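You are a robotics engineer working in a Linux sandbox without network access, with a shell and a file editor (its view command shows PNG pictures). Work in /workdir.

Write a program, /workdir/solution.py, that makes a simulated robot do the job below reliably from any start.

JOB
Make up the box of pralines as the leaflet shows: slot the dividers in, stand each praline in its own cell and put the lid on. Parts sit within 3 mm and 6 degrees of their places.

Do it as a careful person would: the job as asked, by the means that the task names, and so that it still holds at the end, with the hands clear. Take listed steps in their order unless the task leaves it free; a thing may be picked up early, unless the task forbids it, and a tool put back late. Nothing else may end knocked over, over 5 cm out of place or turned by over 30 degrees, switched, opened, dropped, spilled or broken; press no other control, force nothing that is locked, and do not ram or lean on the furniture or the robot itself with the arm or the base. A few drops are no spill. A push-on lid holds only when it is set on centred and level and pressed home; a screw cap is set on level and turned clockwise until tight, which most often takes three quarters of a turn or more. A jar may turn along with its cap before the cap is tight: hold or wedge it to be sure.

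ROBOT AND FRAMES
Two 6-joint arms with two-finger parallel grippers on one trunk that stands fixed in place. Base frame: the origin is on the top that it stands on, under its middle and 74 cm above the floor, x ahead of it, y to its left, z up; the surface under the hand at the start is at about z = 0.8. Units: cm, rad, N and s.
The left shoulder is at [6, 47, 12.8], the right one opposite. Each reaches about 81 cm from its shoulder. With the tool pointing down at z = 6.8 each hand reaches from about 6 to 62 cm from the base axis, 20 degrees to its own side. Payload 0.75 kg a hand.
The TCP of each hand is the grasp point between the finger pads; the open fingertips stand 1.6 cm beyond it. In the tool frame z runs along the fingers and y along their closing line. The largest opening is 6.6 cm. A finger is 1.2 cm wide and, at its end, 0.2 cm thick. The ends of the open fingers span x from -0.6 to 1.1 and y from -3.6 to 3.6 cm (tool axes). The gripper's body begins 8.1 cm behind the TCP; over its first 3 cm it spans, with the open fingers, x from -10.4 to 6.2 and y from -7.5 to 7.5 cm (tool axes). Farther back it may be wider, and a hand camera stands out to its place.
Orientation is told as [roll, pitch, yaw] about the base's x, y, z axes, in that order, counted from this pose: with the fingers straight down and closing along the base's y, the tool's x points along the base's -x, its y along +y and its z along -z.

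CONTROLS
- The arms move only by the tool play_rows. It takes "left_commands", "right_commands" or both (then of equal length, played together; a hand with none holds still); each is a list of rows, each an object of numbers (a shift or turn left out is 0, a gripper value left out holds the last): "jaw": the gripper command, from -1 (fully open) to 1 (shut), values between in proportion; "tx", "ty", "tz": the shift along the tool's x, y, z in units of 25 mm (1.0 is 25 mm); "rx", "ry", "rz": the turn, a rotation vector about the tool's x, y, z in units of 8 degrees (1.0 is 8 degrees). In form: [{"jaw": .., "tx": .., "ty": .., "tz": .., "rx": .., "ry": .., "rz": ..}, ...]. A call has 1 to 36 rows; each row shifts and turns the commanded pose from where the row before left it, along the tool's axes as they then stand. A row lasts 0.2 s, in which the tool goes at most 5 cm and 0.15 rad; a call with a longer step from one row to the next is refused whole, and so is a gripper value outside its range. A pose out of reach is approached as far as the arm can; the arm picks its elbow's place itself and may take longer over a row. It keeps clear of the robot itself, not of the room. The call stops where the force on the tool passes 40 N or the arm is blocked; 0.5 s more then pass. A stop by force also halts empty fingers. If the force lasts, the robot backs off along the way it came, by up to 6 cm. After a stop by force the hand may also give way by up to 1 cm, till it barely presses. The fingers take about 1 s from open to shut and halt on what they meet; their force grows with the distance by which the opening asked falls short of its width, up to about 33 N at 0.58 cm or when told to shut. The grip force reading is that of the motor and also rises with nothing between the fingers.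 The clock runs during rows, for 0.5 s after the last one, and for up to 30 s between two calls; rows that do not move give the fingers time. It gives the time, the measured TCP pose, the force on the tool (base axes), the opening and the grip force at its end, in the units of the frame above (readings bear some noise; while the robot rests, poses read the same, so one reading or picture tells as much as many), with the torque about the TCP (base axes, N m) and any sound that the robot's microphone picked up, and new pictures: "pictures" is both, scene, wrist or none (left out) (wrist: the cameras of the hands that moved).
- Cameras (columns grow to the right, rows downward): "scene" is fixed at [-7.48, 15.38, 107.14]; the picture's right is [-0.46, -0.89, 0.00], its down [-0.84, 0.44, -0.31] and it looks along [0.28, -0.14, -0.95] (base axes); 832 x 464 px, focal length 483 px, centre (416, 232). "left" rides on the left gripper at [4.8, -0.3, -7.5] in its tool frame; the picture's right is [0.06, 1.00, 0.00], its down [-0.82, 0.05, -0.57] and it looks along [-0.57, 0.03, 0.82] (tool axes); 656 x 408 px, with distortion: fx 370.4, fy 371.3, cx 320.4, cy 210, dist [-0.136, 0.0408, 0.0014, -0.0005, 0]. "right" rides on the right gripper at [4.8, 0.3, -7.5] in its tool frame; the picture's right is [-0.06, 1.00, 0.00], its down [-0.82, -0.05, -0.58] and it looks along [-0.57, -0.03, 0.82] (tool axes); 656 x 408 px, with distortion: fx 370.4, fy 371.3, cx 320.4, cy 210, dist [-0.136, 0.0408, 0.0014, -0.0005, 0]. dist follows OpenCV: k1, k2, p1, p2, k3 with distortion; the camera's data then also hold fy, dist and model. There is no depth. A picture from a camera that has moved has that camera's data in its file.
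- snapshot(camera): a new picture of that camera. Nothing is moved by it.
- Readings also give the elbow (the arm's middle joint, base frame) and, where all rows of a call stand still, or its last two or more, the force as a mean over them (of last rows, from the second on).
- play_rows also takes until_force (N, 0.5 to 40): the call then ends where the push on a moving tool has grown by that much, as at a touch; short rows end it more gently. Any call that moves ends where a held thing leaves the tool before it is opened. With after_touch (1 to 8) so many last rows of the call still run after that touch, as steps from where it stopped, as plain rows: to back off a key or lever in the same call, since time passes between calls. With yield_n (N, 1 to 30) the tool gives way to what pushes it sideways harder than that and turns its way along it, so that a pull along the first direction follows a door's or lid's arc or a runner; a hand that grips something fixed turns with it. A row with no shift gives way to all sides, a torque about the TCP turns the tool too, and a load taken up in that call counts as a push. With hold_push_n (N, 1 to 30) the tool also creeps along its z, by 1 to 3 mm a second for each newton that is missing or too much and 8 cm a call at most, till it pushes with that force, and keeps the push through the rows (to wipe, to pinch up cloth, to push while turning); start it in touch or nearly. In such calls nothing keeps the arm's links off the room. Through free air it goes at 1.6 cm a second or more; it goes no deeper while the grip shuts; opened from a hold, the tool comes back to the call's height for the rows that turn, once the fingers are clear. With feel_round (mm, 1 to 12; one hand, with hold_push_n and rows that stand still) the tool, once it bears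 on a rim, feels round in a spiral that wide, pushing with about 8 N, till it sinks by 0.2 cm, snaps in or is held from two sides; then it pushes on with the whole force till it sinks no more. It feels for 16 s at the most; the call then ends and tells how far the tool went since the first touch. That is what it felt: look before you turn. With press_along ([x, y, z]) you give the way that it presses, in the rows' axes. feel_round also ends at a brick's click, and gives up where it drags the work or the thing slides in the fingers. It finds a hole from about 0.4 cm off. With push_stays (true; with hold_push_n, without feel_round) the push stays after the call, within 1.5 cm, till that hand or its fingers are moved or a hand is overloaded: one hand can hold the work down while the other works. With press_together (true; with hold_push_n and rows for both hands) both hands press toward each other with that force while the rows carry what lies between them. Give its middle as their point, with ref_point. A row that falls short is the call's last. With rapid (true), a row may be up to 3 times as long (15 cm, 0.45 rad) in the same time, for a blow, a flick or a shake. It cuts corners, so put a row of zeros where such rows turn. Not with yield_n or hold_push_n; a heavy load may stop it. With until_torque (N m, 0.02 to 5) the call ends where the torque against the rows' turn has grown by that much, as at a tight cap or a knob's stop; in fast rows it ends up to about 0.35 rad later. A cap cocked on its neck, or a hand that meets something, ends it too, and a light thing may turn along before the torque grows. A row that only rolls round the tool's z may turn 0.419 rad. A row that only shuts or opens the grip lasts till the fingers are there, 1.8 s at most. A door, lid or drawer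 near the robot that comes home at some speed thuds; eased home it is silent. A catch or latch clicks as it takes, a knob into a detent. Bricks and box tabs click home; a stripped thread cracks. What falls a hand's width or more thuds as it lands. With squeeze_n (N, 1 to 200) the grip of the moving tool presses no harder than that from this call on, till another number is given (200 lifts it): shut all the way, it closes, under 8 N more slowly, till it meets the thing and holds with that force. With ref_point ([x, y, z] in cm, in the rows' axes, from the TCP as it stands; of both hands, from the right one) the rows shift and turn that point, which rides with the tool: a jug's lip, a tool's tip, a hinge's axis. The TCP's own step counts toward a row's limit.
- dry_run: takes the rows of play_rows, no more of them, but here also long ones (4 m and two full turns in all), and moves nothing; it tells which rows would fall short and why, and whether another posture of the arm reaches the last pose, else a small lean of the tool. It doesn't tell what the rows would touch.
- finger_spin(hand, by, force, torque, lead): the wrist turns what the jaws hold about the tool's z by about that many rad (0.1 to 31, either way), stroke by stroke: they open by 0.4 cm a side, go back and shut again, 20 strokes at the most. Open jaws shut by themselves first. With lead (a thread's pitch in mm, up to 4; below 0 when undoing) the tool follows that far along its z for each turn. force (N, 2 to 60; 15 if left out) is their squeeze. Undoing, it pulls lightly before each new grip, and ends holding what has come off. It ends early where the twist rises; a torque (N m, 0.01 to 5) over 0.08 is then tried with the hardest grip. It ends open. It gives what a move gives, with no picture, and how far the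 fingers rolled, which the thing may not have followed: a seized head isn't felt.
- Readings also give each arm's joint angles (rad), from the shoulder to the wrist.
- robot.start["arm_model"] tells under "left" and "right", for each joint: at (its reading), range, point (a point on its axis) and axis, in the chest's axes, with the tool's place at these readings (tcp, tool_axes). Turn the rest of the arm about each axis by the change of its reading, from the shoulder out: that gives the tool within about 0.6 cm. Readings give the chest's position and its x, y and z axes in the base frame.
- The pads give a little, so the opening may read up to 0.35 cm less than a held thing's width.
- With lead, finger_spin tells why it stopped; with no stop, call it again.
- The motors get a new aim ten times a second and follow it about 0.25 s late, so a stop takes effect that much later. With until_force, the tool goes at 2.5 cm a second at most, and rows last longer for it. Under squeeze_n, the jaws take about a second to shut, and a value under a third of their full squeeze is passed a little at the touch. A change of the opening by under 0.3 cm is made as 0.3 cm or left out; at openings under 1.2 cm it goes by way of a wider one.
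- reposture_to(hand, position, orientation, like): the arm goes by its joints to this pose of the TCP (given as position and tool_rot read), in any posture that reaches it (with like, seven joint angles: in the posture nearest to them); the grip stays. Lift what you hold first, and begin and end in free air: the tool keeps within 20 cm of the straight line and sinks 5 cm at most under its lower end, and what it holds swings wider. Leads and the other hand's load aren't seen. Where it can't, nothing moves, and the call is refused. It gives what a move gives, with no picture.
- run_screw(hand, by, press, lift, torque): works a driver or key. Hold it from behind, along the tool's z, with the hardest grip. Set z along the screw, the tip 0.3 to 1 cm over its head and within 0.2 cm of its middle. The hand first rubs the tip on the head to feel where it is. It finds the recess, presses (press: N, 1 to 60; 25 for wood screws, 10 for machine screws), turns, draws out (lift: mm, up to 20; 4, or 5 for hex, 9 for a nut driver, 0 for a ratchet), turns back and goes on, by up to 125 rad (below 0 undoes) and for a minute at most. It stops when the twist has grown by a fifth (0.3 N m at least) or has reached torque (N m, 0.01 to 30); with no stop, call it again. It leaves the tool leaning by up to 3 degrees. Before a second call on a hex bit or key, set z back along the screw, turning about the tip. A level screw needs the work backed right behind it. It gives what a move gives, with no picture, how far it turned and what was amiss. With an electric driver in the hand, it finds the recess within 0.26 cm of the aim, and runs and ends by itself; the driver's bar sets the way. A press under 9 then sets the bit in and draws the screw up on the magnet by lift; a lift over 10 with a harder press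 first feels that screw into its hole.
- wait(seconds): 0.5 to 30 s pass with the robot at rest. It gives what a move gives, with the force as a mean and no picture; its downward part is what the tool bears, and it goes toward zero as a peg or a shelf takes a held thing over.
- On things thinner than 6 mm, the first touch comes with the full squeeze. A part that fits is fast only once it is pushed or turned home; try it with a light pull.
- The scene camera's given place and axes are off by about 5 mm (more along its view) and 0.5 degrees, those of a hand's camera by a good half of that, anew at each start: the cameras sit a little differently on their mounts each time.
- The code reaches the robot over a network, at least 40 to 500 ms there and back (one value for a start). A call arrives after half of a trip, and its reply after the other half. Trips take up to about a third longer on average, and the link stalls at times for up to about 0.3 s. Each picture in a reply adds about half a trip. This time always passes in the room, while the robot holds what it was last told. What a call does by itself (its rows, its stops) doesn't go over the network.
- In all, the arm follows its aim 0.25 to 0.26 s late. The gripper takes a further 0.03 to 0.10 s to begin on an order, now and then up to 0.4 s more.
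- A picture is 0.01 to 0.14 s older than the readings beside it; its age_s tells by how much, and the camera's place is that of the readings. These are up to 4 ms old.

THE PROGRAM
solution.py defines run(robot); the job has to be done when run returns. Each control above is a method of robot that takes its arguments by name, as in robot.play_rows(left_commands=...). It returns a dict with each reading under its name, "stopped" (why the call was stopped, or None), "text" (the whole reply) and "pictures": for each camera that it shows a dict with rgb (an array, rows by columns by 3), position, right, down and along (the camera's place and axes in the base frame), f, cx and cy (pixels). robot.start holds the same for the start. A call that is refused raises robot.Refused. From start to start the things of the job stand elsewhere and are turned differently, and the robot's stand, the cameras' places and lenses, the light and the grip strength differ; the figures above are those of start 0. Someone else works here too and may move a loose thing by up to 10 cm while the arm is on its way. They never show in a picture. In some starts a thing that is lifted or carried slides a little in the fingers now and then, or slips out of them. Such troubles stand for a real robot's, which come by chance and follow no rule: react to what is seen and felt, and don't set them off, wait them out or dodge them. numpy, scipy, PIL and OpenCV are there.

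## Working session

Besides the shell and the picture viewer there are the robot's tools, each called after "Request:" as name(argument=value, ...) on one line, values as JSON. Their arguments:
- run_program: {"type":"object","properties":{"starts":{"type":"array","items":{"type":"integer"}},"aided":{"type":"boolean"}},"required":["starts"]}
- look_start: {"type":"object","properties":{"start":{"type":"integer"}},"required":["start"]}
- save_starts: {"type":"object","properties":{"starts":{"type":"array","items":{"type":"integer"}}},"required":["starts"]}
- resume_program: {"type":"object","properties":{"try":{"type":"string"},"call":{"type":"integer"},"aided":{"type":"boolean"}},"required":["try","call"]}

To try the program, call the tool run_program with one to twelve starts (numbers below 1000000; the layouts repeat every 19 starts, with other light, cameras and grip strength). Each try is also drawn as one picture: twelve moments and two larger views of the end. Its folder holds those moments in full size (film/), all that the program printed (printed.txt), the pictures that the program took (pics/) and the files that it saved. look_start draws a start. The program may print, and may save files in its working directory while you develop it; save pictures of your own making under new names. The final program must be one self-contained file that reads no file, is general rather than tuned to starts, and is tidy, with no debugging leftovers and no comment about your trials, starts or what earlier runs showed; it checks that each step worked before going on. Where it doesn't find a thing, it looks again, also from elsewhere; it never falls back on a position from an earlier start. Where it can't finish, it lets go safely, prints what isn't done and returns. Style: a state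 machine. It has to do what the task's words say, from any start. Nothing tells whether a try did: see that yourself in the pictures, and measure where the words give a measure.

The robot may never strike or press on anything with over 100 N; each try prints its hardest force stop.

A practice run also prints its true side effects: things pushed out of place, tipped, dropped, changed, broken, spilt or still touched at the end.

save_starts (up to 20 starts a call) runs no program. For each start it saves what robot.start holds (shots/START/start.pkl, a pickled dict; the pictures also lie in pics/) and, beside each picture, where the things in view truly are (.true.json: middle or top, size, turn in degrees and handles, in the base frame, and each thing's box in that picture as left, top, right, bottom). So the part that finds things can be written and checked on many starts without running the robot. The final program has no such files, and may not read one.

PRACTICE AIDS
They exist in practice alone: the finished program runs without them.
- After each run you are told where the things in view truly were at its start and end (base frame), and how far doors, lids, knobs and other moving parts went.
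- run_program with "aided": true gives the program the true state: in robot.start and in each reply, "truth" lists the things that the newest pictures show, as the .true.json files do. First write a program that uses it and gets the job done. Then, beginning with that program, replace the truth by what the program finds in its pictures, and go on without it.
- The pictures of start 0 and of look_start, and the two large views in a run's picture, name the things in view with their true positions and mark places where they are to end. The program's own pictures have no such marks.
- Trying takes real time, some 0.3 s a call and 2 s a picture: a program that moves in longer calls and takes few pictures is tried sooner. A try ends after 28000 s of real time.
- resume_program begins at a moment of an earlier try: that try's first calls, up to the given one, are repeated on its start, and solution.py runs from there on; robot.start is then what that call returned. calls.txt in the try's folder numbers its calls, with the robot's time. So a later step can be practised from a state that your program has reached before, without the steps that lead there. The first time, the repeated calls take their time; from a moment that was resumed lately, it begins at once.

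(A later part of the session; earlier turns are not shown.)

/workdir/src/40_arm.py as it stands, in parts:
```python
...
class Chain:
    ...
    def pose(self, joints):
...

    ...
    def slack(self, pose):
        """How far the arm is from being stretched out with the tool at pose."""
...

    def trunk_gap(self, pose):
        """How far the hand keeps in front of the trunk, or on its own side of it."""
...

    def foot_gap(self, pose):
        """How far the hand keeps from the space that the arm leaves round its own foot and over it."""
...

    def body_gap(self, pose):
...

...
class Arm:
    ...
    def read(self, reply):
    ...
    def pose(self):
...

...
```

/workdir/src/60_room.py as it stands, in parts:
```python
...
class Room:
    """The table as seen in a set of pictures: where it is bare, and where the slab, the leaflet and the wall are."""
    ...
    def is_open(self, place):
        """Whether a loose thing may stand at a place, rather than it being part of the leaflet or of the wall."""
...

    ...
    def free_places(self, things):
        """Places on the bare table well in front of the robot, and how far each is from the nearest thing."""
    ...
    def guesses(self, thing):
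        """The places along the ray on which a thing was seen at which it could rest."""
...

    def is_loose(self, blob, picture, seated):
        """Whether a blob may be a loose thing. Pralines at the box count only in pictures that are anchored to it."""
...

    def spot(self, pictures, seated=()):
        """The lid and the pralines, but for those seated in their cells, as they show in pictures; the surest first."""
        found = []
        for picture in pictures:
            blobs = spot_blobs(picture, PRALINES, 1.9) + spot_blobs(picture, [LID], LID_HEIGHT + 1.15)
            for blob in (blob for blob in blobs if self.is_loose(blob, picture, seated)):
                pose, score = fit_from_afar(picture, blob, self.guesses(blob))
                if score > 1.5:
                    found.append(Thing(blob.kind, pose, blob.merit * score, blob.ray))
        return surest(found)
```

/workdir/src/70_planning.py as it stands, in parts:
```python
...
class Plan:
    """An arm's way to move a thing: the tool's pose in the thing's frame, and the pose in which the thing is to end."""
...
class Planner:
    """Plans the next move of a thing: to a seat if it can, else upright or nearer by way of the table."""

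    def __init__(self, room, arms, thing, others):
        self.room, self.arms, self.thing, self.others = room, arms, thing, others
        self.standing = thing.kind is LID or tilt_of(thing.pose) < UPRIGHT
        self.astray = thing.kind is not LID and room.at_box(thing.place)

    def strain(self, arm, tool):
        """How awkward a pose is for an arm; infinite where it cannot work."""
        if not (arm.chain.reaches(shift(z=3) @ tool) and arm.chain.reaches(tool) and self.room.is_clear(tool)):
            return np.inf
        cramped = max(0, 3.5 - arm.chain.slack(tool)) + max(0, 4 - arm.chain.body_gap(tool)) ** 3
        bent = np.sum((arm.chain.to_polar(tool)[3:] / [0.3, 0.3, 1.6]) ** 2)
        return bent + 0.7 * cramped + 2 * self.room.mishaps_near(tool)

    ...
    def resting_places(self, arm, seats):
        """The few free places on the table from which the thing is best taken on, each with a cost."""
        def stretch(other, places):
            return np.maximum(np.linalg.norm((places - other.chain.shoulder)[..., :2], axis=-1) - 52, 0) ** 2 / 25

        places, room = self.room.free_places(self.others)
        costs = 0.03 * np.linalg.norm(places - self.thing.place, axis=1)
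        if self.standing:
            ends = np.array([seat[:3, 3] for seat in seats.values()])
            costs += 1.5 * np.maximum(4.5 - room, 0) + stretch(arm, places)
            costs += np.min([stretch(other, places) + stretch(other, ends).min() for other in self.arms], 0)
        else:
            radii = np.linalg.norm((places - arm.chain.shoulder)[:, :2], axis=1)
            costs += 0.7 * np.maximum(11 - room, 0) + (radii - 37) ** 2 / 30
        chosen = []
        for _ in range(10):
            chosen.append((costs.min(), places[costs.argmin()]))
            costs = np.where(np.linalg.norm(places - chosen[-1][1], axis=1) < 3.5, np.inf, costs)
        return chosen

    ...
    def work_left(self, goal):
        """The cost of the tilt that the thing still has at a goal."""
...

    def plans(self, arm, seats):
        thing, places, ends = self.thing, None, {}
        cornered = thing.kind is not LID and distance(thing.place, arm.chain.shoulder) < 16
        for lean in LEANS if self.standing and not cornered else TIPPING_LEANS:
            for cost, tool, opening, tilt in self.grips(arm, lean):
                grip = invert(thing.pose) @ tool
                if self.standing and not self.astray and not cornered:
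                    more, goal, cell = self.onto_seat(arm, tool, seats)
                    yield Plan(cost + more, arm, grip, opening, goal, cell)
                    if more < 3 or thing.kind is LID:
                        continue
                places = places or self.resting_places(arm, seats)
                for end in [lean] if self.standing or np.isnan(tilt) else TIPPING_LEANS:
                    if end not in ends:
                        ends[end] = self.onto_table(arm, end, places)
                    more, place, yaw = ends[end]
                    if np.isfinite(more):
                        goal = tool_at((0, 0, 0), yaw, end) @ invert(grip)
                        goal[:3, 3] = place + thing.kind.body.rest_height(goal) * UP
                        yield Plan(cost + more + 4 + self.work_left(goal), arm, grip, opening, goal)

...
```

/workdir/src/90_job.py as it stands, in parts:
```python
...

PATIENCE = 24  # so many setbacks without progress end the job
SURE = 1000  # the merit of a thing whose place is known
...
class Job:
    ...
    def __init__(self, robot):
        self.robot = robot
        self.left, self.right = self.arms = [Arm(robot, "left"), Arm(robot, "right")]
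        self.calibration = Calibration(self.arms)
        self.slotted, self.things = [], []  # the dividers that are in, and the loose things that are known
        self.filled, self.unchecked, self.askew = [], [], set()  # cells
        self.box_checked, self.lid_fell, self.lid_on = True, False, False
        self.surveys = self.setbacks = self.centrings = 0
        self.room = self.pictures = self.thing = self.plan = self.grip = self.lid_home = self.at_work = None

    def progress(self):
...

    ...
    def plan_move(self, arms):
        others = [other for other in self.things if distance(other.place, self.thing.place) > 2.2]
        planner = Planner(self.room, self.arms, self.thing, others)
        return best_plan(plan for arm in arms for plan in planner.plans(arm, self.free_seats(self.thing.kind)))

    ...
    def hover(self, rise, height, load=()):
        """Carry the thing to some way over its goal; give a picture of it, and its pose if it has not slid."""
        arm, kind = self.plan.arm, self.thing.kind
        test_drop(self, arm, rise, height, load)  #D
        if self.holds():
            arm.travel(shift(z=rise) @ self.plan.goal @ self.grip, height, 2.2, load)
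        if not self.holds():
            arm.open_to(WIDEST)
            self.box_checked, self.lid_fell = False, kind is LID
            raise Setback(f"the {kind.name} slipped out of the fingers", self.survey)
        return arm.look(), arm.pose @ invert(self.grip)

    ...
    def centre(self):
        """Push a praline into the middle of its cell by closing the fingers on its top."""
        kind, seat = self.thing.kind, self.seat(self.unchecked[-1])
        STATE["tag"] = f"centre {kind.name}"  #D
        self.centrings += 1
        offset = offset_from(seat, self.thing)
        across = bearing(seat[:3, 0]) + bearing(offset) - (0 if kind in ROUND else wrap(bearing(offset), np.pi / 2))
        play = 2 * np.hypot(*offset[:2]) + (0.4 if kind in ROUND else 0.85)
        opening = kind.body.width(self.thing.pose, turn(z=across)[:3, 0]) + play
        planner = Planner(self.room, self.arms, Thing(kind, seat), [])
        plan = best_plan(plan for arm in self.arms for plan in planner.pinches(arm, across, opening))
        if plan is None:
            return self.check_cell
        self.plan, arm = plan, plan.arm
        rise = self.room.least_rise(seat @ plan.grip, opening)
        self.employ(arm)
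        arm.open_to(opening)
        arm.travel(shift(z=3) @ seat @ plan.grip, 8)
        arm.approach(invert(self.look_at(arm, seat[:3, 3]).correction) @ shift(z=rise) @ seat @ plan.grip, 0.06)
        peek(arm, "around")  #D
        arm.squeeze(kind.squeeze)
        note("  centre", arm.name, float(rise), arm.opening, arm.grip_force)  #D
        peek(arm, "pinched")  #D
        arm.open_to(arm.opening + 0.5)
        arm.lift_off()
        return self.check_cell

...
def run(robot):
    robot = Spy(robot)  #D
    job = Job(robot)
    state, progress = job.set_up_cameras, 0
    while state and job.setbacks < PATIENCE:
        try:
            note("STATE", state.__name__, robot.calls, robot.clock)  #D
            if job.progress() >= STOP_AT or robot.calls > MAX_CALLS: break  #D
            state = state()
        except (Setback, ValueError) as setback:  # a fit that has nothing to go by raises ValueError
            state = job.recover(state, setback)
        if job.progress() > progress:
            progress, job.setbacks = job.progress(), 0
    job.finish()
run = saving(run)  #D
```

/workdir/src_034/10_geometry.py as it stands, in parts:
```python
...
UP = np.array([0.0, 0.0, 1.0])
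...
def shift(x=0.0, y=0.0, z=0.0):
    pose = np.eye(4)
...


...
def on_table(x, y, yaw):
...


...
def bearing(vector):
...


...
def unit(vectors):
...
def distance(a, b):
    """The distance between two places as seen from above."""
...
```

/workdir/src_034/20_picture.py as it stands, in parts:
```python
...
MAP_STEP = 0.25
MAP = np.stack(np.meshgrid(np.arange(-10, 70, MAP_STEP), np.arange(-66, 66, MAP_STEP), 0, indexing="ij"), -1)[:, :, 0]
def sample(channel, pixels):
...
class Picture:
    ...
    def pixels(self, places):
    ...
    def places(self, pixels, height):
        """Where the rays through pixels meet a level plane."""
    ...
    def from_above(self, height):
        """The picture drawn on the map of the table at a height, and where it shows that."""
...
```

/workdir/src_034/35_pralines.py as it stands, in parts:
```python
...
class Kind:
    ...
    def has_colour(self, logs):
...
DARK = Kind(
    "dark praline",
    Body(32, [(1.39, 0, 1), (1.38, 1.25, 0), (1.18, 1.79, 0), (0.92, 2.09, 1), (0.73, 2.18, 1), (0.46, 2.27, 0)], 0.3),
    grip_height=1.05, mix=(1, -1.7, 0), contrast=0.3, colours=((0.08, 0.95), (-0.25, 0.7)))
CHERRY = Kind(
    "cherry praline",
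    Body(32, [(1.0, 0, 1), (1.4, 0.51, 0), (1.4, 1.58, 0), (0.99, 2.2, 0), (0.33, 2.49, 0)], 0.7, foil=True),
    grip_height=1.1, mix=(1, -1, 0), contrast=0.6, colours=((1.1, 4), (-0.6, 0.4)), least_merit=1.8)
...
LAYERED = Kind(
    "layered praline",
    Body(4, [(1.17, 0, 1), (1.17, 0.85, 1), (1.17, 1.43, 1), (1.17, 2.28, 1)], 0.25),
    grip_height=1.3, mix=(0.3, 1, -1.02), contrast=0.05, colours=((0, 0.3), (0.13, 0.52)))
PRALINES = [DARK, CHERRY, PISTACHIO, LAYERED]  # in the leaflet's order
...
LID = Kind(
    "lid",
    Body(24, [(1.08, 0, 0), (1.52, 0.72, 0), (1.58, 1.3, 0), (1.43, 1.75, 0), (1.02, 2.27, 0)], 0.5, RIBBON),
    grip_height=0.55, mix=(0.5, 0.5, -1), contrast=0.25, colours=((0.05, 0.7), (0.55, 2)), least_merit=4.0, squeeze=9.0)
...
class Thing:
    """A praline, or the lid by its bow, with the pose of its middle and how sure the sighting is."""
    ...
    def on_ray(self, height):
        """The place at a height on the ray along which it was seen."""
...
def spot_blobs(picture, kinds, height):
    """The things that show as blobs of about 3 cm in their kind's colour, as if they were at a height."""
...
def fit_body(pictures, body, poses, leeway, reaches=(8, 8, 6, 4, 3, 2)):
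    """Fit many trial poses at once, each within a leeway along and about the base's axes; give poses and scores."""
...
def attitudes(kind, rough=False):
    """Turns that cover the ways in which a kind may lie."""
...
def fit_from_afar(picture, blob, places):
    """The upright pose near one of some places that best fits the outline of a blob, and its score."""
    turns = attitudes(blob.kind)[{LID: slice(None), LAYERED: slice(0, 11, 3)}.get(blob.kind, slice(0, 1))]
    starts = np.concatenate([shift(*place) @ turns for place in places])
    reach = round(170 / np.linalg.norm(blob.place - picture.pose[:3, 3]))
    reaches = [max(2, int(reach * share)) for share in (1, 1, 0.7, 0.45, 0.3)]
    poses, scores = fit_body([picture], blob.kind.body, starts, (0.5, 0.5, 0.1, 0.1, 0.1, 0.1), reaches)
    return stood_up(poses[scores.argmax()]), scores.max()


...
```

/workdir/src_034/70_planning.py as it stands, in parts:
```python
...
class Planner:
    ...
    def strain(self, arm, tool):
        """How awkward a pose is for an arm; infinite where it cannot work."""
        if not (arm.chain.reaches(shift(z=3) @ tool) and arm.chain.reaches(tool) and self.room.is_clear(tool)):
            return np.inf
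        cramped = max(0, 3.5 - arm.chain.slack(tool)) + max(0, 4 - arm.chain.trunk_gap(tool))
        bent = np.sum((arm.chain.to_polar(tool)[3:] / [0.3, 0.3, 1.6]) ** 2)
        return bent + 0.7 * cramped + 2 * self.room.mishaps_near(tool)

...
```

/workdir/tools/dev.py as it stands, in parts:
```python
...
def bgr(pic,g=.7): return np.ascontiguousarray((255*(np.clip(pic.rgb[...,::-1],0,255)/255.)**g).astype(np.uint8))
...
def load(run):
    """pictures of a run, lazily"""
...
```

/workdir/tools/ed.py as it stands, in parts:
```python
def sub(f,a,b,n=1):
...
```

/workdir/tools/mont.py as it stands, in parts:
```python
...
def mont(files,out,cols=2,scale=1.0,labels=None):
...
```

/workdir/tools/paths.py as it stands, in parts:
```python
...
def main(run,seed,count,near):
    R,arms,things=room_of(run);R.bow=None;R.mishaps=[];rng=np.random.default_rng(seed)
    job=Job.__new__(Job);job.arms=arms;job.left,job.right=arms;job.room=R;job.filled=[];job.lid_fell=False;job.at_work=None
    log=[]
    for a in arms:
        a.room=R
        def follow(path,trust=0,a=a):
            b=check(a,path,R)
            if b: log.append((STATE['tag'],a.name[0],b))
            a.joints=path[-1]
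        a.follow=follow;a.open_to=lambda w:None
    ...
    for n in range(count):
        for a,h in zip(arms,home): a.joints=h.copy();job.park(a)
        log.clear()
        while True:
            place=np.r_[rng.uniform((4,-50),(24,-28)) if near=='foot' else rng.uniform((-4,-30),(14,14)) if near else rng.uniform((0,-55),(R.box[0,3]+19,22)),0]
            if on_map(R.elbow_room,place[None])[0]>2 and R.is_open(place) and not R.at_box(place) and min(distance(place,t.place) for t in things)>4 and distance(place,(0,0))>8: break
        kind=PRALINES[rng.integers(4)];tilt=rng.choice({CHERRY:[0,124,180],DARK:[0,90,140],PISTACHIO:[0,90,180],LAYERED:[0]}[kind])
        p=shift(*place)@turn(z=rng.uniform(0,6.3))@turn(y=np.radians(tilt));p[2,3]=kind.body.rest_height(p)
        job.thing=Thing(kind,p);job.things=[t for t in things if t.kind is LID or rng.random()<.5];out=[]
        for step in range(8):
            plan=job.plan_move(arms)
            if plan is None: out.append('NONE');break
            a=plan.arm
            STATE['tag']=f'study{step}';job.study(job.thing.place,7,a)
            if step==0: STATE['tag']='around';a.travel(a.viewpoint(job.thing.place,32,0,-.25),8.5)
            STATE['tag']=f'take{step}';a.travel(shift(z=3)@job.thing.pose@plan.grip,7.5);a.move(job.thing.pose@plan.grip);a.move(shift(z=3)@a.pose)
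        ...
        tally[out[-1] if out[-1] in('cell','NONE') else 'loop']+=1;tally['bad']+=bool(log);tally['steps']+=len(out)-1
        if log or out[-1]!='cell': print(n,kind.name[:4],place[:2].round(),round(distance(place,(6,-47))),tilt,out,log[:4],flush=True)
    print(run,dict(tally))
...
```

```bash
cd /workdir && grep -vE "^STATE|approach|locate" runs/036_start57009/printed.txt | awk '/CELL layered/{n++} n>=1' | cut -c1-190 | head -36; echo; grep -vE "^STATE|approach|locate" runs/036_start57010/printed.txt | grep -E "^things|unreach|Setback" | sed 's/array//g' | cut -c1-500
```

```text
  CELL layered praline (-4.0, -2.0) 159 9.38 [-2.71 -1.25  1.7   0.    0.   -0.01] [9.38 9.52 0.71]
  centre left 0.5 2.28 4.2
  CELL layered praline (-4.0, -2.0) 163 9.53 [0.23 0.45 2.18 0.   0.   0.05] [ 9.53 11.76  1.18]
  confirm 164 [('la', 3.7, array([31.9 , -0.67,  0.87]), 14), ('la', 3.5, array([31.83, -1.85,  0.26]), 20)]
  expected [32.18 -1.07  1.12]
Setback: the layered praline is not where it was
  confirm 168 [('la', 11.6, array([ 19.03, -27.67,   1.45]), 0)]
  expected [ 19.06 -27.56   1.45]
  plan right 7.59 None [ 14.   -12.     1.14] open 4.34 [0.04] [array([ -0.  ,  -0.  , -80.74]), array([  0.  ,  -0.  , -17.02])]
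  before 171 9.27 [ 0.52 -0.07 -0.14 -0.03 -0.05  0.01]
  grip 2.28 3.1 tips 1.61
  held 172 4.84 2.28 [-0.16  0.03 -2.03  0.05 -0.03 -0.01]
  down 0.1 [ 0.11 -0.02 -0.27] [0.6, 1.9, 4.1]
  confirm 173 [('la', 11.4, array([ 14.02, -12.07,   1.35]), 0)]
  expected [ 14.   -12.     1.14]
  plan right 6.39 None [ 14.   -12.     1.14] open 4.34 [0.06] [array([ -0.  ,   0.  , -17.12]), array([ -0.  ,   0.  , -17.02])]
  before 176 8.82 [-0.19  0.1  -0.01  0.05 -0.02 -0.11]
  grip 2.31 2.6 tips 1.46
  held 177 4.4 2.31 [ 0.01  0.14 -1.43  0.05 -0.03 -0.  ]
  down 0.1 [-0.39  0.38 -0.05] [0.3, 1.4, 4.7]
  confirm 178 [('la', 11.5, array([ 13.99, -12.  ,   1.36]), 0)]
  expected [ 14.   -12.     1.14]
  plan right 6.39 None [ 14.   -12.     1.14] open 4.34 [0.06] [array([  0.  ,  -0.  , -16.96]), array([  0.  ,  -0.  , -17.02])]
  before 181 8.99 [ 0.    0.18 -0.1   0.05 -0.03 -0.16]
  grip 2.24 4.4 tips 1.31
  held 182 4.49 2.24 [-0.11  0.3  -1.34  0.04 -0.03  0.  ]
  down 0.1 [0.12 0.01 0.07] [-0.5, 2.0, 5.4]
  confirm 183 [('la', 11.6, array([ 14.02, -12.03,   1.34]), 0)]
  expected [ 14.   -12.     1.14]
  plan right 6.39 None [ 14.   -12.     1.14] open 4.34 [0.06] [array([  0.  ,  -0.  , -16.74]), array([  0.  ,  -0.  , -17.02])]
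  before 186 9.15 [-0.19  0.2  -0.01  0.05 -0.02 -0.13]
  grip 2.34 2.2 tips 1.45
  held 187 4.96 2.34 [-0.    0.12 -1.61  0.04 -0.03  0.  ]
  down 0.1 [ 0.07  0.15 -0.04] [1.2, 1.8, 5.4]
  confirm 188 [('la', 11.5, array([ 14.03, -12.  ,   1.35]), 0)]
  expected [ 14.   -12.     1.14]

things [('li', 55, ([43., 40.])), ('la', 54, ([ 19., -16.])), ('pi', 39, ([ 35., -23.])), ('la', 37, ([29., -8.])), ('da', 31, ([48., -2.])), ('da', 28, ([ 32., -16.])), ('pi', 23, ([ 18., -33.])), ('da', 17, ([23., -3.])), ('ch', 14, ([ 33., -36.])), ('ch', 14, ([ 14., -18.])), ('ch', 13, ([16., -3.])), ('ch', 13, ([42., 21.])), ('li', 6, ([30., -1.])), ('li', 4, ([32., 19.])), ('li', 4, ([26., -3.]))]
  unreachable [61.74 32.35  1.11] 2.96
Setback: a dark praline is out of reach
Setback: no dark praline is in sight
things [('li', 41, ([43., 40.])), ('la', 40, ([ 18., -16.])), ('pi', 39, ([ 35., -23.])), ('la', 35, ([29., -8.])), ('pi', 22, ([ 18., -34.])), ('ch', 14, ([15., -3.])), ('ch', 14, ([ 33., -36.])), ('ch', 13, ([42., 21.])), ('ch', 11, ([ 14., -19.])), ('li', 10, ([36., 10.])), ('li', 5, ([26., -3.])), ('li', 3, ([31., 15.]))]
Setback: no dark praline is in sight
things [('li', 60, ([43., 40.])), ('la', 40, ([ 18., -16.])), ('pi', 39, ([ 35., -24.])), ('la', 37, ([29., -8.])), ('da', 30, ([48.,  7.])), ('pi', 27, ([ 18., -33.])), ('ch', 14, ([ 33., -36.])), ('ch', 14, ([16., -3.])), ('ch', 12, ([42., 21.])), ('ch', 12, ([ 14., -19.])), ('da', 6, ([ 32., -56.])), ('li', 5, ([28., 12.])), ('li', 3, ([33., 23.])), ('la', 3, ([4., 1.])), ('li', 2, ([27.,  8.]))]
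```

```bash
cd /workdir && export OMP_NUM_THREADS=1 && cat > /tmp/s1.py <<'EOF'
exec(open('/workdir/tools/dev.py').read())
def surveys(log):
    idx=[i for i,l in enumerate(log) if l['tag']=='survey'];out=[];cur=[]
    for i in idx:
        if cur and (i!=cur[-1]+1): out.append(cur);cur=[]
        cur.append(i)
    out.append(cur);return [c[:11] for c in out]
ims=[];labels=[]
for run,place,ks in (('036_start57008',(39.6,-5.1,1.4),(1,2)),('036_start57010',(48.3,7,1.2),(0,1,2))):
    st,log,get=load(run);S=surveys(log);place=np.array(place)
    for k in ks:
        pics=[get(i) for i in S[k]];R=Room(pics,on_table(31,10,0))
        print(run,k,'leaflet',R.leaflet[:2,3],bearing(R.leaflet[:3,0]),'far',R.far_end,'open',R.is_open(place))
        for p in pics:
            uv=p.pixels(place[None])[0]
            if 20<uv[0]<636 and 20<uv[1]<388:
                bl=[b for b in spot_blobs(p,PRALINES,1.9) if distance(b.place,place)<2.5]
                print('  ',p.index,uv.round(),sample(p.clear,uv[None]),[(b.kind.name[:2],round(float(b.merit),1),round(fit_from_afar(p,b,R.guesses(b))[1],1)) for b in bl])
                if k==ks[0]:
                    im=cv2.getRectSubPix(bgr(p),(110,110),tuple(map(float,uv)));ims.append(cv2.resize(im[::-1,::-1],None,fx=2,fy=2,interpolation=cv2.INTER_CUBIC));labels.append(str(p.index))
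mont(ims,'/workdir/v/a.png',cols=6,scale=1,labels=labels)
EOF
python /tmp/s1.py
```

```text
036_start57008 1 leaflet [52.2  3. ] 0.0 far 69.75 open True
   92 [140. 250.] [0.] []
   96 [144. 373.] [0.] []
   97 [374. 290.] [1.] []
   98 [554. 245.] [0.] []
036_start57008 2 leaflet [52.2  3. ] 0.0 far 69.75 open True
   117 [271. 306.] [1.] []
   118 [ 79. 301.] [0.] []
   122 [342. 251.] [1.] []
   123 [492. 115.] [1.] []
   126 [487. 385.] [1.] []
036_start57010 0 leaflet [51.5  8. ] 0.0 far 69.75 open True
   15 [395. 307.] [1.] [('da', 4.4, np.float64(0.0))]
   16 [196. 264.] [1.] [('da', 2.7, np.float64(0.7))]
   17 [ 43. 299.] [0.] []
   20 [388. 354.] [1.] [('da', 4.4, np.float64(0.2))]
   21 [563. 289.] [0.] []
036_start57010 1 leaflet [51.5  5. ] 0.0 far 69.75 open True
   80 [269. 324.] [1.] [('da', 4.5, np.float64(0.4))]
   81 [ 91. 188.] [0.] []
   83 [ 34. 370.] [0.] []
   86 [594. 348.] [0.] []
036_start57010 2 leaflet [51.5  5. ] 0.0 far 69.75 open True
   93 [587. 337.] [0.] []
   94 [416. 286.] [1.] [('da', 4.3, np.float64(6.9))]
   95 [218. 303.] [1.] [('da', 4.3, np.float64(1.7))]
   96 [101. 370.] [0.] []
   99 [456. 322.] [1.] [('da', 4.1, np.float64(0.5))]
   100 [613. 192.] [0.] []
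```

View /workdir/v/a.png

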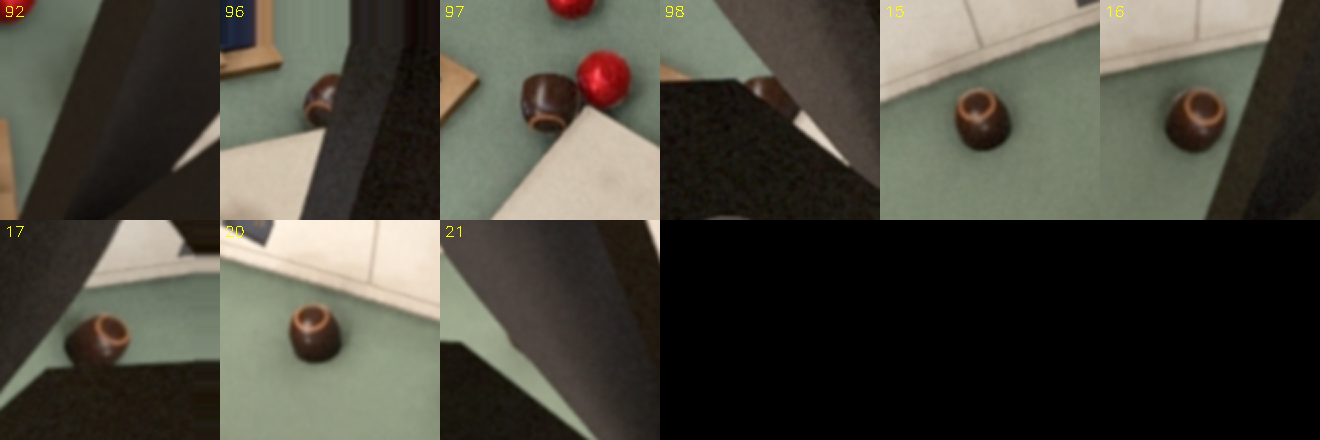

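```bash
cd /workdir && export OMP_NUM_THREADS=1 && ls shots | tr '\n' ' '; ls shots/0; python -c "
import json,glob
f=sorted(glob.glob('/workdir/shots/10/**/*.true.json',recursive=True));print(f);print(str(json.load(open(f[0])))[:600])"; for d in runs/03*; do echo -n "$d:$(ls $d/pics 2>/dev/null | grep -c png) "; done; grep -n "MAP" src/20_picture.py; grep -n "def from_above" -A16 src/20_picture.py
```

```text
0 1 10 11 12 13 14 15 16 17 18 2 3 38001 38005 38006 38018 4 5 6 7 8 9 pics
start.pkl
['/workdir/shots/10/pics/000_left.true.json', '/workdir/shots/10/pics/000_right.true.json', '/workdir/shots/10/pics/000_scene.true.json']
{'time_s': 0.0, 'things': [{'name': 'long divider', 'centre': [20.9, 36.0, 1.7], 'size': [16.4, 0.2, 1.8], 'yaw': -90.0, 'tilt': 0, 'foot_top_z': [0.8, 2.6]}, {'name': 'long divider', 'centre': [23.7, 36.0, 1.7], 'size': [16.4, 0.2, 1.8], 'yaw': -90.0, 'tilt': 0, 'foot_top_z': [0.8, 2.6]}, {'name': 'short divider', 'centre': [26.5, 36.0, 1.7], 'size': [12.4, 0.2, 1.8], 'yaw': -90.0, 'tilt': 0, 'foot_top_z': [0.8, 2.6]}, {'name': 'short divider', 'centre': [29.3, 36.0, 1.7], 'size': [12.4, 0.2, 1.8], 'yaw': -90.0, 'tilt': 0, 'foot_top_z': [0.8, 2.6], 'box': [474, 12, 614, 33]}, {'name': 'short 
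runs/030_start38001:0 runs/031_start38001:0 runs/032_start38001:0 runs/034_start38001:206 runs/034_start57000:194 runs/034_start57001:199 runs/034_start57003:201 runs/034_start57004:181 runs/034_start57005:173 runs/034_start57006:186 runs/034_start57011:189 runs/034_start57017:177 runs/034_start57018:277 runs/035_start38001:0 runs/036_start57002:238 runs/036_start57007:198 runs/036_start57008:249 runs/036_start57009:286 runs/036_start57010:204 runs/036_start57011:203 runs/036_start57012:169 runs/036_start76000:179 runs/036_start76001:190 runs/036_start76017:198 9:MAP_STEP = 0.25
10:MAP = np.stack(np.meshgrid(np.arange(-10, 70, MAP_STEP), np.arange(-66, 66, MAP_STEP), 0, indexing="ij"), -1)[:, :, 0]
75:        pixels = self.pixels(MAP + height * UP).astype(np.float32)
73:    def from_above(self, height):
74-        """The picture drawn on the map of the table at a height, and where it shows that."""
75-        pixels = self.pixels(MAP + height * UP).astype(np.float32)
76-        rgb, clear = (cv2.remap(layer, pixels, None, cv2.INTER_LINEAR) for layer in (self.rgb, self.clear))
77-        return rgb, clear > 0.5
78-
79-    def edge_normals(self, points, directions):
80-        pixels = self.project(points)
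81-        along = unit(self.project(points + 0.01 * directions) - pixels)
82-        return pixels, np.c_[-along[:, 1], along[:, 0]]
83-
84-    def clear_view(self):
85-        """A mask that is 1 wherever neither the fingers nor the picture's border are near."""
86-        mask = np.zeros(self.rgb.shape[:2], np.uint8)
87-        mask[2:-2, 2:-2] = 1
88-        if self.arm:
89-            outline = np.linspace(FINGER_OUTLINE, np.roll(FINGER_OUTLINE, -1, 0), 10, axis=1).reshape(-1, 3)
```

```bash
cd /workdir && export OMP_NUM_THREADS=1 && cat > tools/spots.py <<'EOF'
"""python tools/spots.py 'RUNGLOB' OUT: blobs of the survey pictures under variants, with truth"""
exec(open('/workdir/tools/dev.py').read())
import json
def surveys(log):
    idx=[i for i,l in enumerate(log) if l['tag']=='survey'];out=[];cur=[]
    for i in idx:
        if cur and (i!=cur[-1]+1): out.append(cur);cur=[]
        cur.append(i)
    out.append(cur);return [c[:11] for c in out]
def spot2(picture, kinds, height):
    rgb, seen = picture.from_above(height)
    logs = np.log(rgb + 4)
    middles = cv2.GaussianBlur(logs, (0, 0), 0.45 / MAP_STEP)
    seen = cv2.erode(seen.astype(np.uint8), np.ones((3, 3), np.uint8)) > 0
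    ring = [np.round(2.4 / MAP_STEP * np.array([np.cos(a), np.sin(a)])).astype(int) for a in np.arange(10) * np.pi / 5]
    blobs = []
    red=cv2.dilate(CHERRY.has_colour(middles).astype(np.uint8),np.ones((5,5),np.uint8))>0
    for kind in kinds:
        blend=logs @ np.float32(kind.mix)
        if kind is not CHERRY: blend[red]=np.minimum(blend[red],np.median(blend[seen]))
        outer = np.where(seen, cv2.GaussianBlur(blend, (0, 0), 0.45 / MAP_STEP), 99)
        inner = np.where(seen, cv2.GaussianBlur(blend, (0, 0), 0.75 / MAP_STEP), np.float32(-99))
        peaks = inner == cv2.dilate(inner, np.ones((9, 9), np.uint8))
        for peak in np.argwhere(peaks & seen & kind.has_colour(middles)):
            around = np.sort(outer[tuple(np.clip(peak + ring, 0, np.array(seen.shape) - 1).T)])
            strength = (inner[tuple(peak)] - around[-4]) / kind.contrast
            if strength > 1:
                place = MAP[tuple(peak)] + height * UP
                blobs.append(Thing(kind, shift(*place), strength, unit(place - picture.pose[:3, 3])))
    return blobs
def any_way(picture, blob, places):
    turns = attitudes(blob.kind,True)
    starts = np.concatenate([shift(*place) @ turns for place in places])
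    reach = round(170 / np.linalg.norm(blob.place - picture.pose[:3, 3]))
    reaches = [max(2, int(reach * share)) for share in (1, 1, 0.7, 0.45, 0.3)]
    return fit_body([picture], blob.kind.body, starts, (0.5, 0.5, 0.1, 0.2, 0.2, 0.2), reaches)[1].max()
if __name__=='__main__':
  rows=[];T=[]
  for d in sorted(glob.glob('/workdir/runs/'+sys.argv[1])):
    run=os.path.basename(d);L=int(run.split('start')[1])%19;st,log,get=load(run);S=surveys(log)
    tr={}
    for f in glob.glob(f'/workdir/shots/{L}/pics/*.true.json'):
        for t in json.load(open(f))['things']:
            if 'praline' in t['name']: tr[tuple(t['centre'])]=t['name']
            if t['name']=='short divider': rk=t['centre']
    for l in log:
        if l['tag'].startswith('take') and 'pose' in l['extra'] and l['extra']['kind']!='lid' and sum(n==l['extra']['kind'] for n in tr.values())<(4 if l['extra']['kind'][0] in 'dc' else 2):
            pl=l['extra']['pose'][:3,3]
            if min(distance(pl,c) for c in tr)>2 and np.abs(pl[:2]-MAP[::6,::6].reshape(-1,3)[:,:2]).max(1).min()>.15: tr[tuple(pl.round(1))]=l['extra']['kind']
    box={0:(31,5),4:(26,5),1:(21,0),6:(21,0),5:(31,-5),17:(31,-5)}.get(L,(31,10))
    sets=[(S[0],tr)]
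    if run=='036_start57008':
        t2={c:n for c,n in tr.items() if n[0]!='d'};t2[(39.6,-5.1,1.4)]='dark praline';sets+=[(s,t2) for s in S[1:4]]
    for k,(idx,tr) in enumerate(sets):
        pics=[get(i) for i in idx];R=Room(pics,on_table(*box,0));T.append((run,k,tr))
        for p in pics:
            cache={}
            for v,f in enumerate((spot_blobs,spot2)):
                for b in f(p,PRALINES,1.9):
                    if R.is_loose(b,p,()):
                        key=(b.kind.name,*b.place)
                        if key not in cache: cache[key]=fit_from_afar(p,b,R.guesses(b))[1],any_way(p,b,R.guesses(b))
                        hit=[c for c,n in tr.items() if n==b.kind.name and distance(c,b.on_ray(c[2]))<1.8]
                        rows.append((run,k,p.index,v,b.kind.name[:2],b.place[:2].round(),float(b.merit),*cache[key],hit[0] if hit else None))
  pickle.dump((rows,T),open(sys.argv[2],'wb'))
EOF
(timeout 570 python tools/spots.py '034*' /tmp/sp1.pkl & timeout 570 python tools/spots.py '036*' /tmp/sp2.pkl; wait); cat > /tmp/s2.py <<'EOF'
import pickle,numpy as np
np.set_printoptions(precision=1,suppress=True,linewidth=150)
rows=[];T=[]
for f in('/tmp/sp1.pkl','/tmp/sp2.pkl'):
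    r,t=pickle.load(open(f,'rb'));rows+=r;T+=t
for v in (0,1):
  for kind in ('da','ch','pi','la'):
    for true in (1,0):
        a=np.array([r[6:9] for r in rows if r[3]==v and r[4]==kind and (r[9] is not None)==true]).reshape(-1,3)
        if len(a): print(v,kind,true,len(a),*[np.percentile(a[:,j],[0,5,50,90,99,100]) for j in range(3)],(a[:,1]>1.5).sum())
for run,k,tr in T:
    for c,n in tr.items():
        cnt=[[r[6:9] for r in rows if r[0]==run and r[1]==k and r[3]==v and r[9]==c] for v in (0,1)]
        if min(sum(x[1]>1.5 for x in cn) for cn in cnt)==0: print(run,k,n,np.array(c),len(cnt[0]),np.array(cnt[1]).round(1).tolist())
EOF
python /tmp/s2.py
```

```text
0 da 1 198 [1.4 2.8 3.9 4.6 5.1 5.3] [-0.9  0.1  4.3  8.5 10.7 11.1] [ 1.3  4.   5.9  8.4 10.4 11.1] 149
0 da 0 99 [1.  1.  1.4 2.7 4.7 4.9] [-2.5 -2.1  0.1  1.5  2.5  7.4] [-0.5  0.2  1.7  3.5  5.7  7.3] 12
0 ch 1 235 [1.4 2.7 3.  3.2 3.3 3.3] [0.2 2.2 4.  4.9 5.1 5.3] [1.1 3.2 4.5 5.1 5.6 6.1] 232
0 pi 1 113 [1.7 2.3 3.3 3.9 4.8 5. ] [1.4 2.9 6.7 8.5 8.9 9. ] [2.9 3.6 6.9 8.4 8.9 9. ] 112
0 la 1 109 [1.2 1.8 2.9 4.9 5.5 5.7] [ 1.1  5.1  9.3 14.  15.  15.3] [ 2.7  5.3  9.  14.  15.  15. ] 108
0 la 0 63 [1.  1.1 2.8 4.5 5.7 5.8] [-2.6 -1.2  1.5 11.7 14.7 15.1] [-1.5 -0.   2.2 12.  14.7 15.2] 32
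1 da 1 206 [1.4 2.8 3.9 4.6 5.  5.3] [-0.9  0.   3.9  8.5 10.7 11.1] [ 1.3  4.   5.9  8.3 10.4 11.1] 153
1 da 0 100 [1.  1.  1.4 2.7 4.6 4.9] [-2.5 -2.1  0.1  1.5  2.4  7.4] [-0.5  0.2  1.7  3.5  5.7  7.3] 12
1 ch 1 235 [1.4 2.7 3.  3.2 3.3 3.3] [0.2 2.2 4.  4.9 5.1 5.3] [1.1 3.2 4.5 5.1 5.6 6.1] 232
1 pi 1 113 [1.7 2.3 3.3 3.9 4.8 5. ] [1.4 2.9 6.7 8.5 8.9 9. ] [2.9 3.6 6.9 8.4 8.9 9. ] 112
1 la 1 109 [1.2 1.8 2.9 4.9 5.5 5.7] [ 1.1  5.1  9.3 14.  15.  15.3] [ 2.7  5.3  9.  14.  15.  15. ] 108
1 la 0 63 [1.  1.1 2.8 4.5 5.7 5.8] [-2.6 -1.2  1.5 11.7 14.7 15.1] [-1.5 -0.   2.2 12.  14.7 15.2] 32
034_start57017 0 layered praline [ 37.4 -34.2   2.6] 0 []
034_start57018 0 dark praline [ 47.5 -15.6   1.2] 1 [[3.5, -0.9, 4.3]]
036_start57008 1 dark praline [39.6 -5.1  1.4] 0 [[3.8, 1.7, 5.2]]
036_start57008 2 dark praline [39.6 -5.1  1.4] 0 [[3.5, -0.7, 3.6], [3.6, 2.5, 5.4], [2.2, 0.8, 5.5]]
036_start57008 3 dark praline [39.6 -5.1  1.4] 0 [[3.6, 0.5, 3.1], [3.4, 4.1, 5.4]]
036_start57010 0 dark praline [48.8  7.1  1.2] 2 [[4.4, 0.0, 4.8], [4.4, 0.2, 5.3]]
```

```bash
cd /workdir && cat >> /tmp/s2.py <<'EOF'
print()
for kind in ('da','ch','pi','la'):
    for true in (1,0):
        a=np.array([r[6:9] for r in rows if r[3]==1 and r[4]==kind and (r[9] is not None)==true]).reshape(-1,3)
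        if len(a): print(kind,true,len(a),[(t,int((a[:,0]*a[:,2]>t).sum())) for t in (3,4,5,6,7,8)],[(t,int(((a[:,0]*a[:,2]>t)|(a[:,1]>1.5)).sum())) for t in (5,7)])
print([(r[0][9:],r[4],r[5].tolist(),round(r[6],1),round(r[8],1)) for r in rows if r[3]==1 and r[9] is None and r[6]*r[8]>5 and r[8]<8])
EOF
python /tmp/s2.py | sed -n '/^$/,$p' | sed 's/np.float64//g'
```

```text
da 1 206 [(3, 206), (4, 204), (5, 204), (6, 204), (7, 203), (8, 202)] [(5, 204), (7, 203)]
da 0 100 [(3, 38), (4, 25), (5, 14), (6, 11), (7, 10), (8, 8)] [(5, 21), (7, 18)]
ch 1 235 [(3, 234), (4, 233), (5, 233), (6, 232), (7, 231), (8, 228)] [(5, 234), (7, 233)]
pi 1 113 [(3, 113), (4, 113), (5, 113), (6, 113), (7, 112), (8, 111)] [(5, 113), (7, 113)]
la 1 109 [(3, 109), (4, 109), (5, 109), (6, 108), (7, 108), (8, 107)] [(5, 109), (7, 108)]
la 0 63 [(3, 33), (4, 30), (5, 28), (6, 26), (7, 26), (8, 23)] [(5, 34), (7, 34)]
[('57001', 'da', [34.0, -3.0], 4.5, (5.4)), ('57001', 'da', [33.0, -41.0], 4.1, (7.3)), ('57003', 'da', [12.0, -13.0], 4.6, (4.9)), ('57011', 'da', [41.0, 8.0], 3.3, (5.0)), ('57017', 'la', [33.0, -24.0], 2.1, (7.7)), ('57017', 'la', [34.0, -24.0], 2.7, (6.6)), ('57007', 'la', [30.0, 21.0], 3.2, (2.7)), ('57007', 'da', [22.0, -55.0], 2.3, (2.9)), ('57008', 'da', [-9.0, 10.0], 1.9, (3.1)), ('57008', 'da', [43.0, -55.0], 2.3, (3.7)), ('57008', 'da', [28.0, -56.0], 2.4, (2.2)), ('57008', 'la', [-8.0, 0.0], 4.3, (2.4)), ('57008', 'da', [31.0, -56.0], 2.3, (3.4)), ('57008', 'la', [12.0, -48.0], 3.2, (2.8)), ('57008', 'la', [12.0, -45.0], 2.3, (2.4)), ('57009', 'la', [32.0, -2.0], 3.3, (4.4)), ('57009', 'la', [40.0, -20.0], 2.6, (6.0)), ('57010', 'la', [22.0, 16.0], 2.9, (2.7)), ('57010', 'la', [22.0, 2.0], 4.6, (1.5)), ('57010', 'da', [47.0, 9.0], 2.7, (5.5)), ('57010', 'da', [30.0, -9.0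], 2.4, (2.1)), ('57010', 'da', [21.0, -54.0], 2.2, (5.0)), ('57011', 'da', [41.0, 8.0], 1.3, (5.5)), ('57011', 'la', [22.0, 16.0], 2.6, (3.0)), ('57012', 'la', [22.0, -8.0], 2.1, (2.4)), ('57012', 'la', [31.0, -2.0], 2.8, (3.5)), ('76001', 'da', [34.0, -3.0], 4.9, (5.7))]
```

```bash
cd /workdir && export OMP_NUM_THREADS=1 && cat > /tmp/e4.py <<'EOF'
exec(open('tools/ed.py').read())
sub('35_pralines.py','''    blobs = []
    for kind in kinds:
        outer = np.where(seen, middles @ np.float32(kind.mix), 99)
        inner = np.where(seen, cv2.GaussianBlur(logs @ np.float32(kind.mix), (0, 0), 0.75 / MAP_STEP), np.float32(-99))
''','''    foil = cv2.dilate(CHERRY.has_colour(middles).astype(np.uint8), np.ones((5, 5), np.uint8)) > 0
    blobs = []
    for kind in kinds:
        blend = logs @ np.float32(kind.mix)
        if kind is DARK:  # foil would outshine a dark praline that lies against it
            blend[foil] = np.median(blend[seen])
        outer = np.where(seen, cv2.GaussianBlur(blend, (0, 0), 0.45 / MAP_STEP), 99)
        inner = np.where(seen, cv2.GaussianBlur(blend, (0, 0), 0.75 / MAP_STEP), np.float32(-99))
''')
sub('35_pralines.py','''    """The upright pose near one of some places that best fits the outline of a blob, and its score."""
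    turns = attitudes(blob.kind)[{LID: slice(None), LAYERED: slice(0, 11, 3)}.get(blob.kind, slice(0, 1))]
    starts = np.concatenate([shift(*place) @ turns for place in places])
''','''    """The pose near one of some places that best fits the outline of a blob, stood upright, and its score."""
    starts = np.concatenate([shift(*place) @ attitudes(blob.kind, blob.kind is not LID) for place in places])
''')
sub('35_pralines.py','''starts, (0.5, 0.5, 0.1, 0.1, 0.1, 0.1), reaches)''','''starts, (0.5, 0.5, 0.1, 0.15, 0.15, 0.15), reaches)''')
sub('60_room.py','''                if score > 1.5:
''','''                if blob.merit * score > 5:
''')
sub('70_planning.py','''        cramped = max(0, 3.5 - arm.chain.slack(tool)) + max(0, 4 - arm.chain.body_gap(tool)) ** 3
''','''        cramped = max(0, 3.5 - arm.chain.slack(tool)) + max(0, 4 - arm.chain.trunk_gap(tool))
        cramped += max(0, 4 - arm.chain.foot_gap(tool)) ** 3
''')
EOF
python /tmp/e4.py; cat t68.py | head -30; grep -E "plan (left|right)" runs/03[46]*/printed.txt | grep -v 57009 | grep None | sed 's/runs.//;s/printed.txt//' | cut -c1-95 | awk '{k=$1; a[k]=a[k] " | " $3 " " $4 " " $6 $7 "," $8} END{for(k in a) print k, a[k]}' | sed 's/right/r/g;s/left/l/g' | sort | cut -c1-260
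```

```text
exec(open('/workdir/tools/pral.py').read())
def room_of(run):
    f=f'/workdir/room_{run}.pkl';st,log,get=load(run);arms=[Arm(FakeRobot(st),c) for c in('left','right')]
    if not os.path.exists(f):
        P=[get(i) for i,l in enumerate(log) if l['tag']=='survey'][:11]
        L=int(run.split('start')[1])%19;bc={1:(21,0),6:(21,0),17:(31,-5),5:(31,-5),0:(31,5),4:(26,5)}.get(L,(31,10))
        R=Room(P,shift(*bc));T=R.spot(P);pickle.dump((R.__dict__,[(t.kind.name,t.pose,t.merit) for t in T]),open(f,'wb'))
    d,T=pickle.load(open(f,'rb'));R=Room.__new__(Room);R.__dict__=d
    return R,arms,[Thing({k.name:k for k in PRALINES+[LID]}[n],p,m) for n,p,m in T]
def settle(kind,goal):
    t=deg(goal);r={CHERRY:0 if t<33 else 52 if t<63 else 124 if t<150 else 180,DARK:0 if t<45 else 90 if t<118 else 140,PISTACHIO:0 if t<40 else 90 if t<135 else 180}[kind]
    p=shift(*goal[:3,3])@turn(z=bearing(goal[:3,2]))@shift(np.radians(r-t)*1.4)@turn(y=np.radians(r));p[2,3]=kind.body.rest_height(p);return p
def simulate(R,arms,things,t,verbose=True):
    others=[o for o in things if distance(o.place,t.place)>2.2];out=[]
    seats={c:R.box@shift(*c,t.kind.seat_height) for c in PATTERN if PATTERN[c] is t.kind}
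    for step in range(8):
        t0=time.time();pl=Planner(R,arms,t,others);plan=best_plan(p for a in arms for p in pl.plans(a,seats))
        if plan is None: out.append('NONE');break
        if plan.cell: out.append('cell');break
        t=Thing(t.kind,settle(t.kind,plan.goal));out.append(f"{plan.arm.name[0]}{plan.cost:.0f}({plan.goal[0,3]:.0f},{plan.goal[1,3]:.0f}){deg(plan.goal)}>{deg(t.pose)} {time.time()-t0:.0f}s")
    return out
if __name__=='__main__':
    run=sys.argv[1];R,arms,things=room_of(run);print([(t.kind.name[:2],round(t.merit)) for t in things])
    im=np.dstack([np.clip(R.elbow_room*15,0,255)]*3).astype(np.uint8)
    for t in things: cv2.circle(im,tuple(((t.place[:2]-MAP[0,0,:2])/MAP_STEP)[::-1].astype(int)),6,(0,0,255),-1)
    cv2.imwrite(f'v/room{run[-3:]}.png',im[::-1,::-1])
    rng=np.random.default_rng(0)
    for t in [t for t in things if t.kind in (CHERRY,)]:
        tilt=rng.choice([180,124]);p=shift(*t.place)@turn(z=rng.uniform(0,6.3))@turn(y=np.radians(tilt))
        print(t.place.round(),tilt,simulate(R,arms,things,Thing(CHERRY,p)),flush=True)
034_start38001/:  | r 76.4 [38.,-48. | r 30.0 [39.5,-39.
034_start57001/:  | r 74.41 [42.5,-45. | r 23.92 [42.5,-45.
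034_start57003/:  | r 9.36 [42.5,-42. | r 7.31 [17.9.,1.25]
034_start57006/:  | r 77.79 [44.,-45. | r 29.97 [44.,-45. | r 53.06 [42.5,-46.5
034_start57011/:  | r 52.92 [50.,-39. | r 7.69 [14.,-12.
034_start57018/:  | r 62.4 [42.5,-46.5 | r 71.42 [42.5,-46.5 | r 32.13 [42.5,-46.5 | r 6.93 [15.5,-10.5 | l 82.9 [11.15.,1.42] | l 49.77 [11.15.,1.58] | l 15.55 [41.28.5,1.26] | r 6.04 [17.-7.5,1.14]
036_start57002/:  | r 57.37 [42.5,-42. | r 68.54 [42.5,-43.5 | r 28.74 [42.5,-43.5 | r 5.04 [17.-6.,1.25]
036_start57007/:  | r 5.43 [17.-6.,1.14] | r 73.31 [42.5,-42. | r 10.96 [42.5,-42. | r 6.17 [17.-6.,1.25]
036_start57008/:  | r 5.54 [17.6.,1.14]
036_start57011/:  | r 4.91 [17.-6.,1.14] | r 50.73 [11.,-15. | r 11.0 [11.,-15. | r 5.28 [17.-7.5,1.25] | r 35.47 [17.-7.5,1.14]
036_start76001/:  | r 6.53 [27.5,-46.5 | r 73.21 [42.5,-46.5 | r 24.07 [42.5,-46.5
```

```bash
cd /workdir && export OMP_NUM_THREADS=1 && cat > /tmp/e5.py <<'EOF'
exec(open('tools/ed.py').read())
sub('70_planning.py','''    def __init__(self, room, arms, thing, others):
        self.room, self.arms, self.thing, self.others = room, arms, thing, others
''','''    def __init__(self, room, arms, thing, others=(), detour_cost=0):
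        self.room, self.arms, self.thing, self.others, self.detour_cost = room, arms, thing, others, detour_cost
''')
sub('70_planning.py','''self.room.free_places(self.others)''','''self.room.free_places([*self.others, self.thing] if self.standing else self.others)''')
sub('70_planning.py','''yield Plan(cost + more + 4 + self.work_left(goal), arm''','''yield Plan(cost + more + self.detour_cost + self.work_left(goal), arm''')
sub('70_planning.py','''            costs += 1.5 * np.maximum(4.5 - room, 0) + stretch(arm, places)
''','''            costs += 1.5 * np.maximum(4.5 - room, 0) + 0.2 * np.maximum(17 - places[:, 0], 0) + stretch(arm, places)
''')
sub('90_job.py','''Planner(self.room, self.arms, self.thing, others)''','''Planner(self.room, self.arms, self.thing, others, 4 + 2 * self.detours)''')
sub('90_job.py','''Planner(self.room, self.arms, Thing(kind, seat), [])''','''Planner(self.room, self.arms, Thing(kind, seat))''')
sub('90_job.py','''self.surveys = self.setbacks = self.centrings = 0''','''self.surveys = self.setbacks = self.detours = self.centrings = 0''')
sub('90_job.py','''            self.lid_fell = False
            self.setbacks += 1
''','''            self.lid_fell = False
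            self.detours += 1
''')
sub('90_job.py','''    while state and job.setbacks < PATIENCE:''','''    while state and job.setbacks + job.detours < PATIENCE:''')
sub('90_job.py','''            progress, job.setbacks = job.progress(), 0
''','''            progress, job.setbacks, job.detours = job.progress(), 0, 0
''')
sub('90_job.py','''# so many setbacks without progress end the job''','''# so many setbacks and moves by way of the table without progress end the job''')
EOF
python /tmp/e5.py; sed -i 's/job.lid_fell=False;job.at_work=None/job.lid_fell=False;job.at_work=None;job.detours=0/; s/            plan=job.plan_move(arms)/            job.detours=step;plan=job.plan_move(arms)/; s/        job.thing=Thing(kind,p);job.things/        cells=[c for c in PATTERN if PATTERN[c] is kind];keep=cells[rng.integers(len(cells))];job.filled=[c for c in cells if c!=keep]\n        job.thing=Thing(kind,p);job.things/' tools/paths.py; sed -i "s/if log or out\[-1\]!='cell':/if log or out[-1]!='cell' or len(out)>2+2*(tilt>0):/" tools/paths.py; python build.py; (timeout 560 python tools/paths.py 021_start125 5 60 > /tmp/p1.txt &  timeout 560 python tools/paths.py 021_start132 6 60 > /tmp/p2.txt; wait); cut -c1-170 /tmp/p1.txt /tmp/p2.txt
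```

```text
23 dark [ 17. -37.] 15 90 ['r63(12,-14)0', 'cell'] [('take0', 'r', {'foot': 0.25}), ('take0', 'r', {'foot': 0.32})]
43 pist [ 14. -36.] 13 90 ['NONE'] []
021_start125 {'cell': 59, 'bad': 1, 'steps': 56, 'NONE': 1}
14 laye [ 4. -8.] 39 0 ['NONE'] []
27 cher [ 16. -13.] 36 180 ['r74(8,-16)124', 'r49(8,-16)52', 'r16(8,-16)0', 'r13(14,-12)0', 'cell'] []
36 dark [ 20. -50.] 14 140 ['r105(38,-45)90', 'r35(8,-16)0', 'cell'] [('take0', 'r', {'foot': 0.28}), ('take0', 'r', {'foot': 0.37})]
39 laye [ 17. -39.] 14 0 ['r20(14,-12)0', 'cell'] [('study0', 'r', {'foot': 0.48}), ('take0', 'r', {'foot': 0.67})]
56 cher [48. -1.] 63 180 ['r100(38,-45)124', 'r49(38,-45)52', 'r16(38,-45)0', 'r14(14,-12)0', 'cell'] []
021_start132 {'cell': 59, 'bad': 2, 'steps': 74, 'NONE': 1}
```

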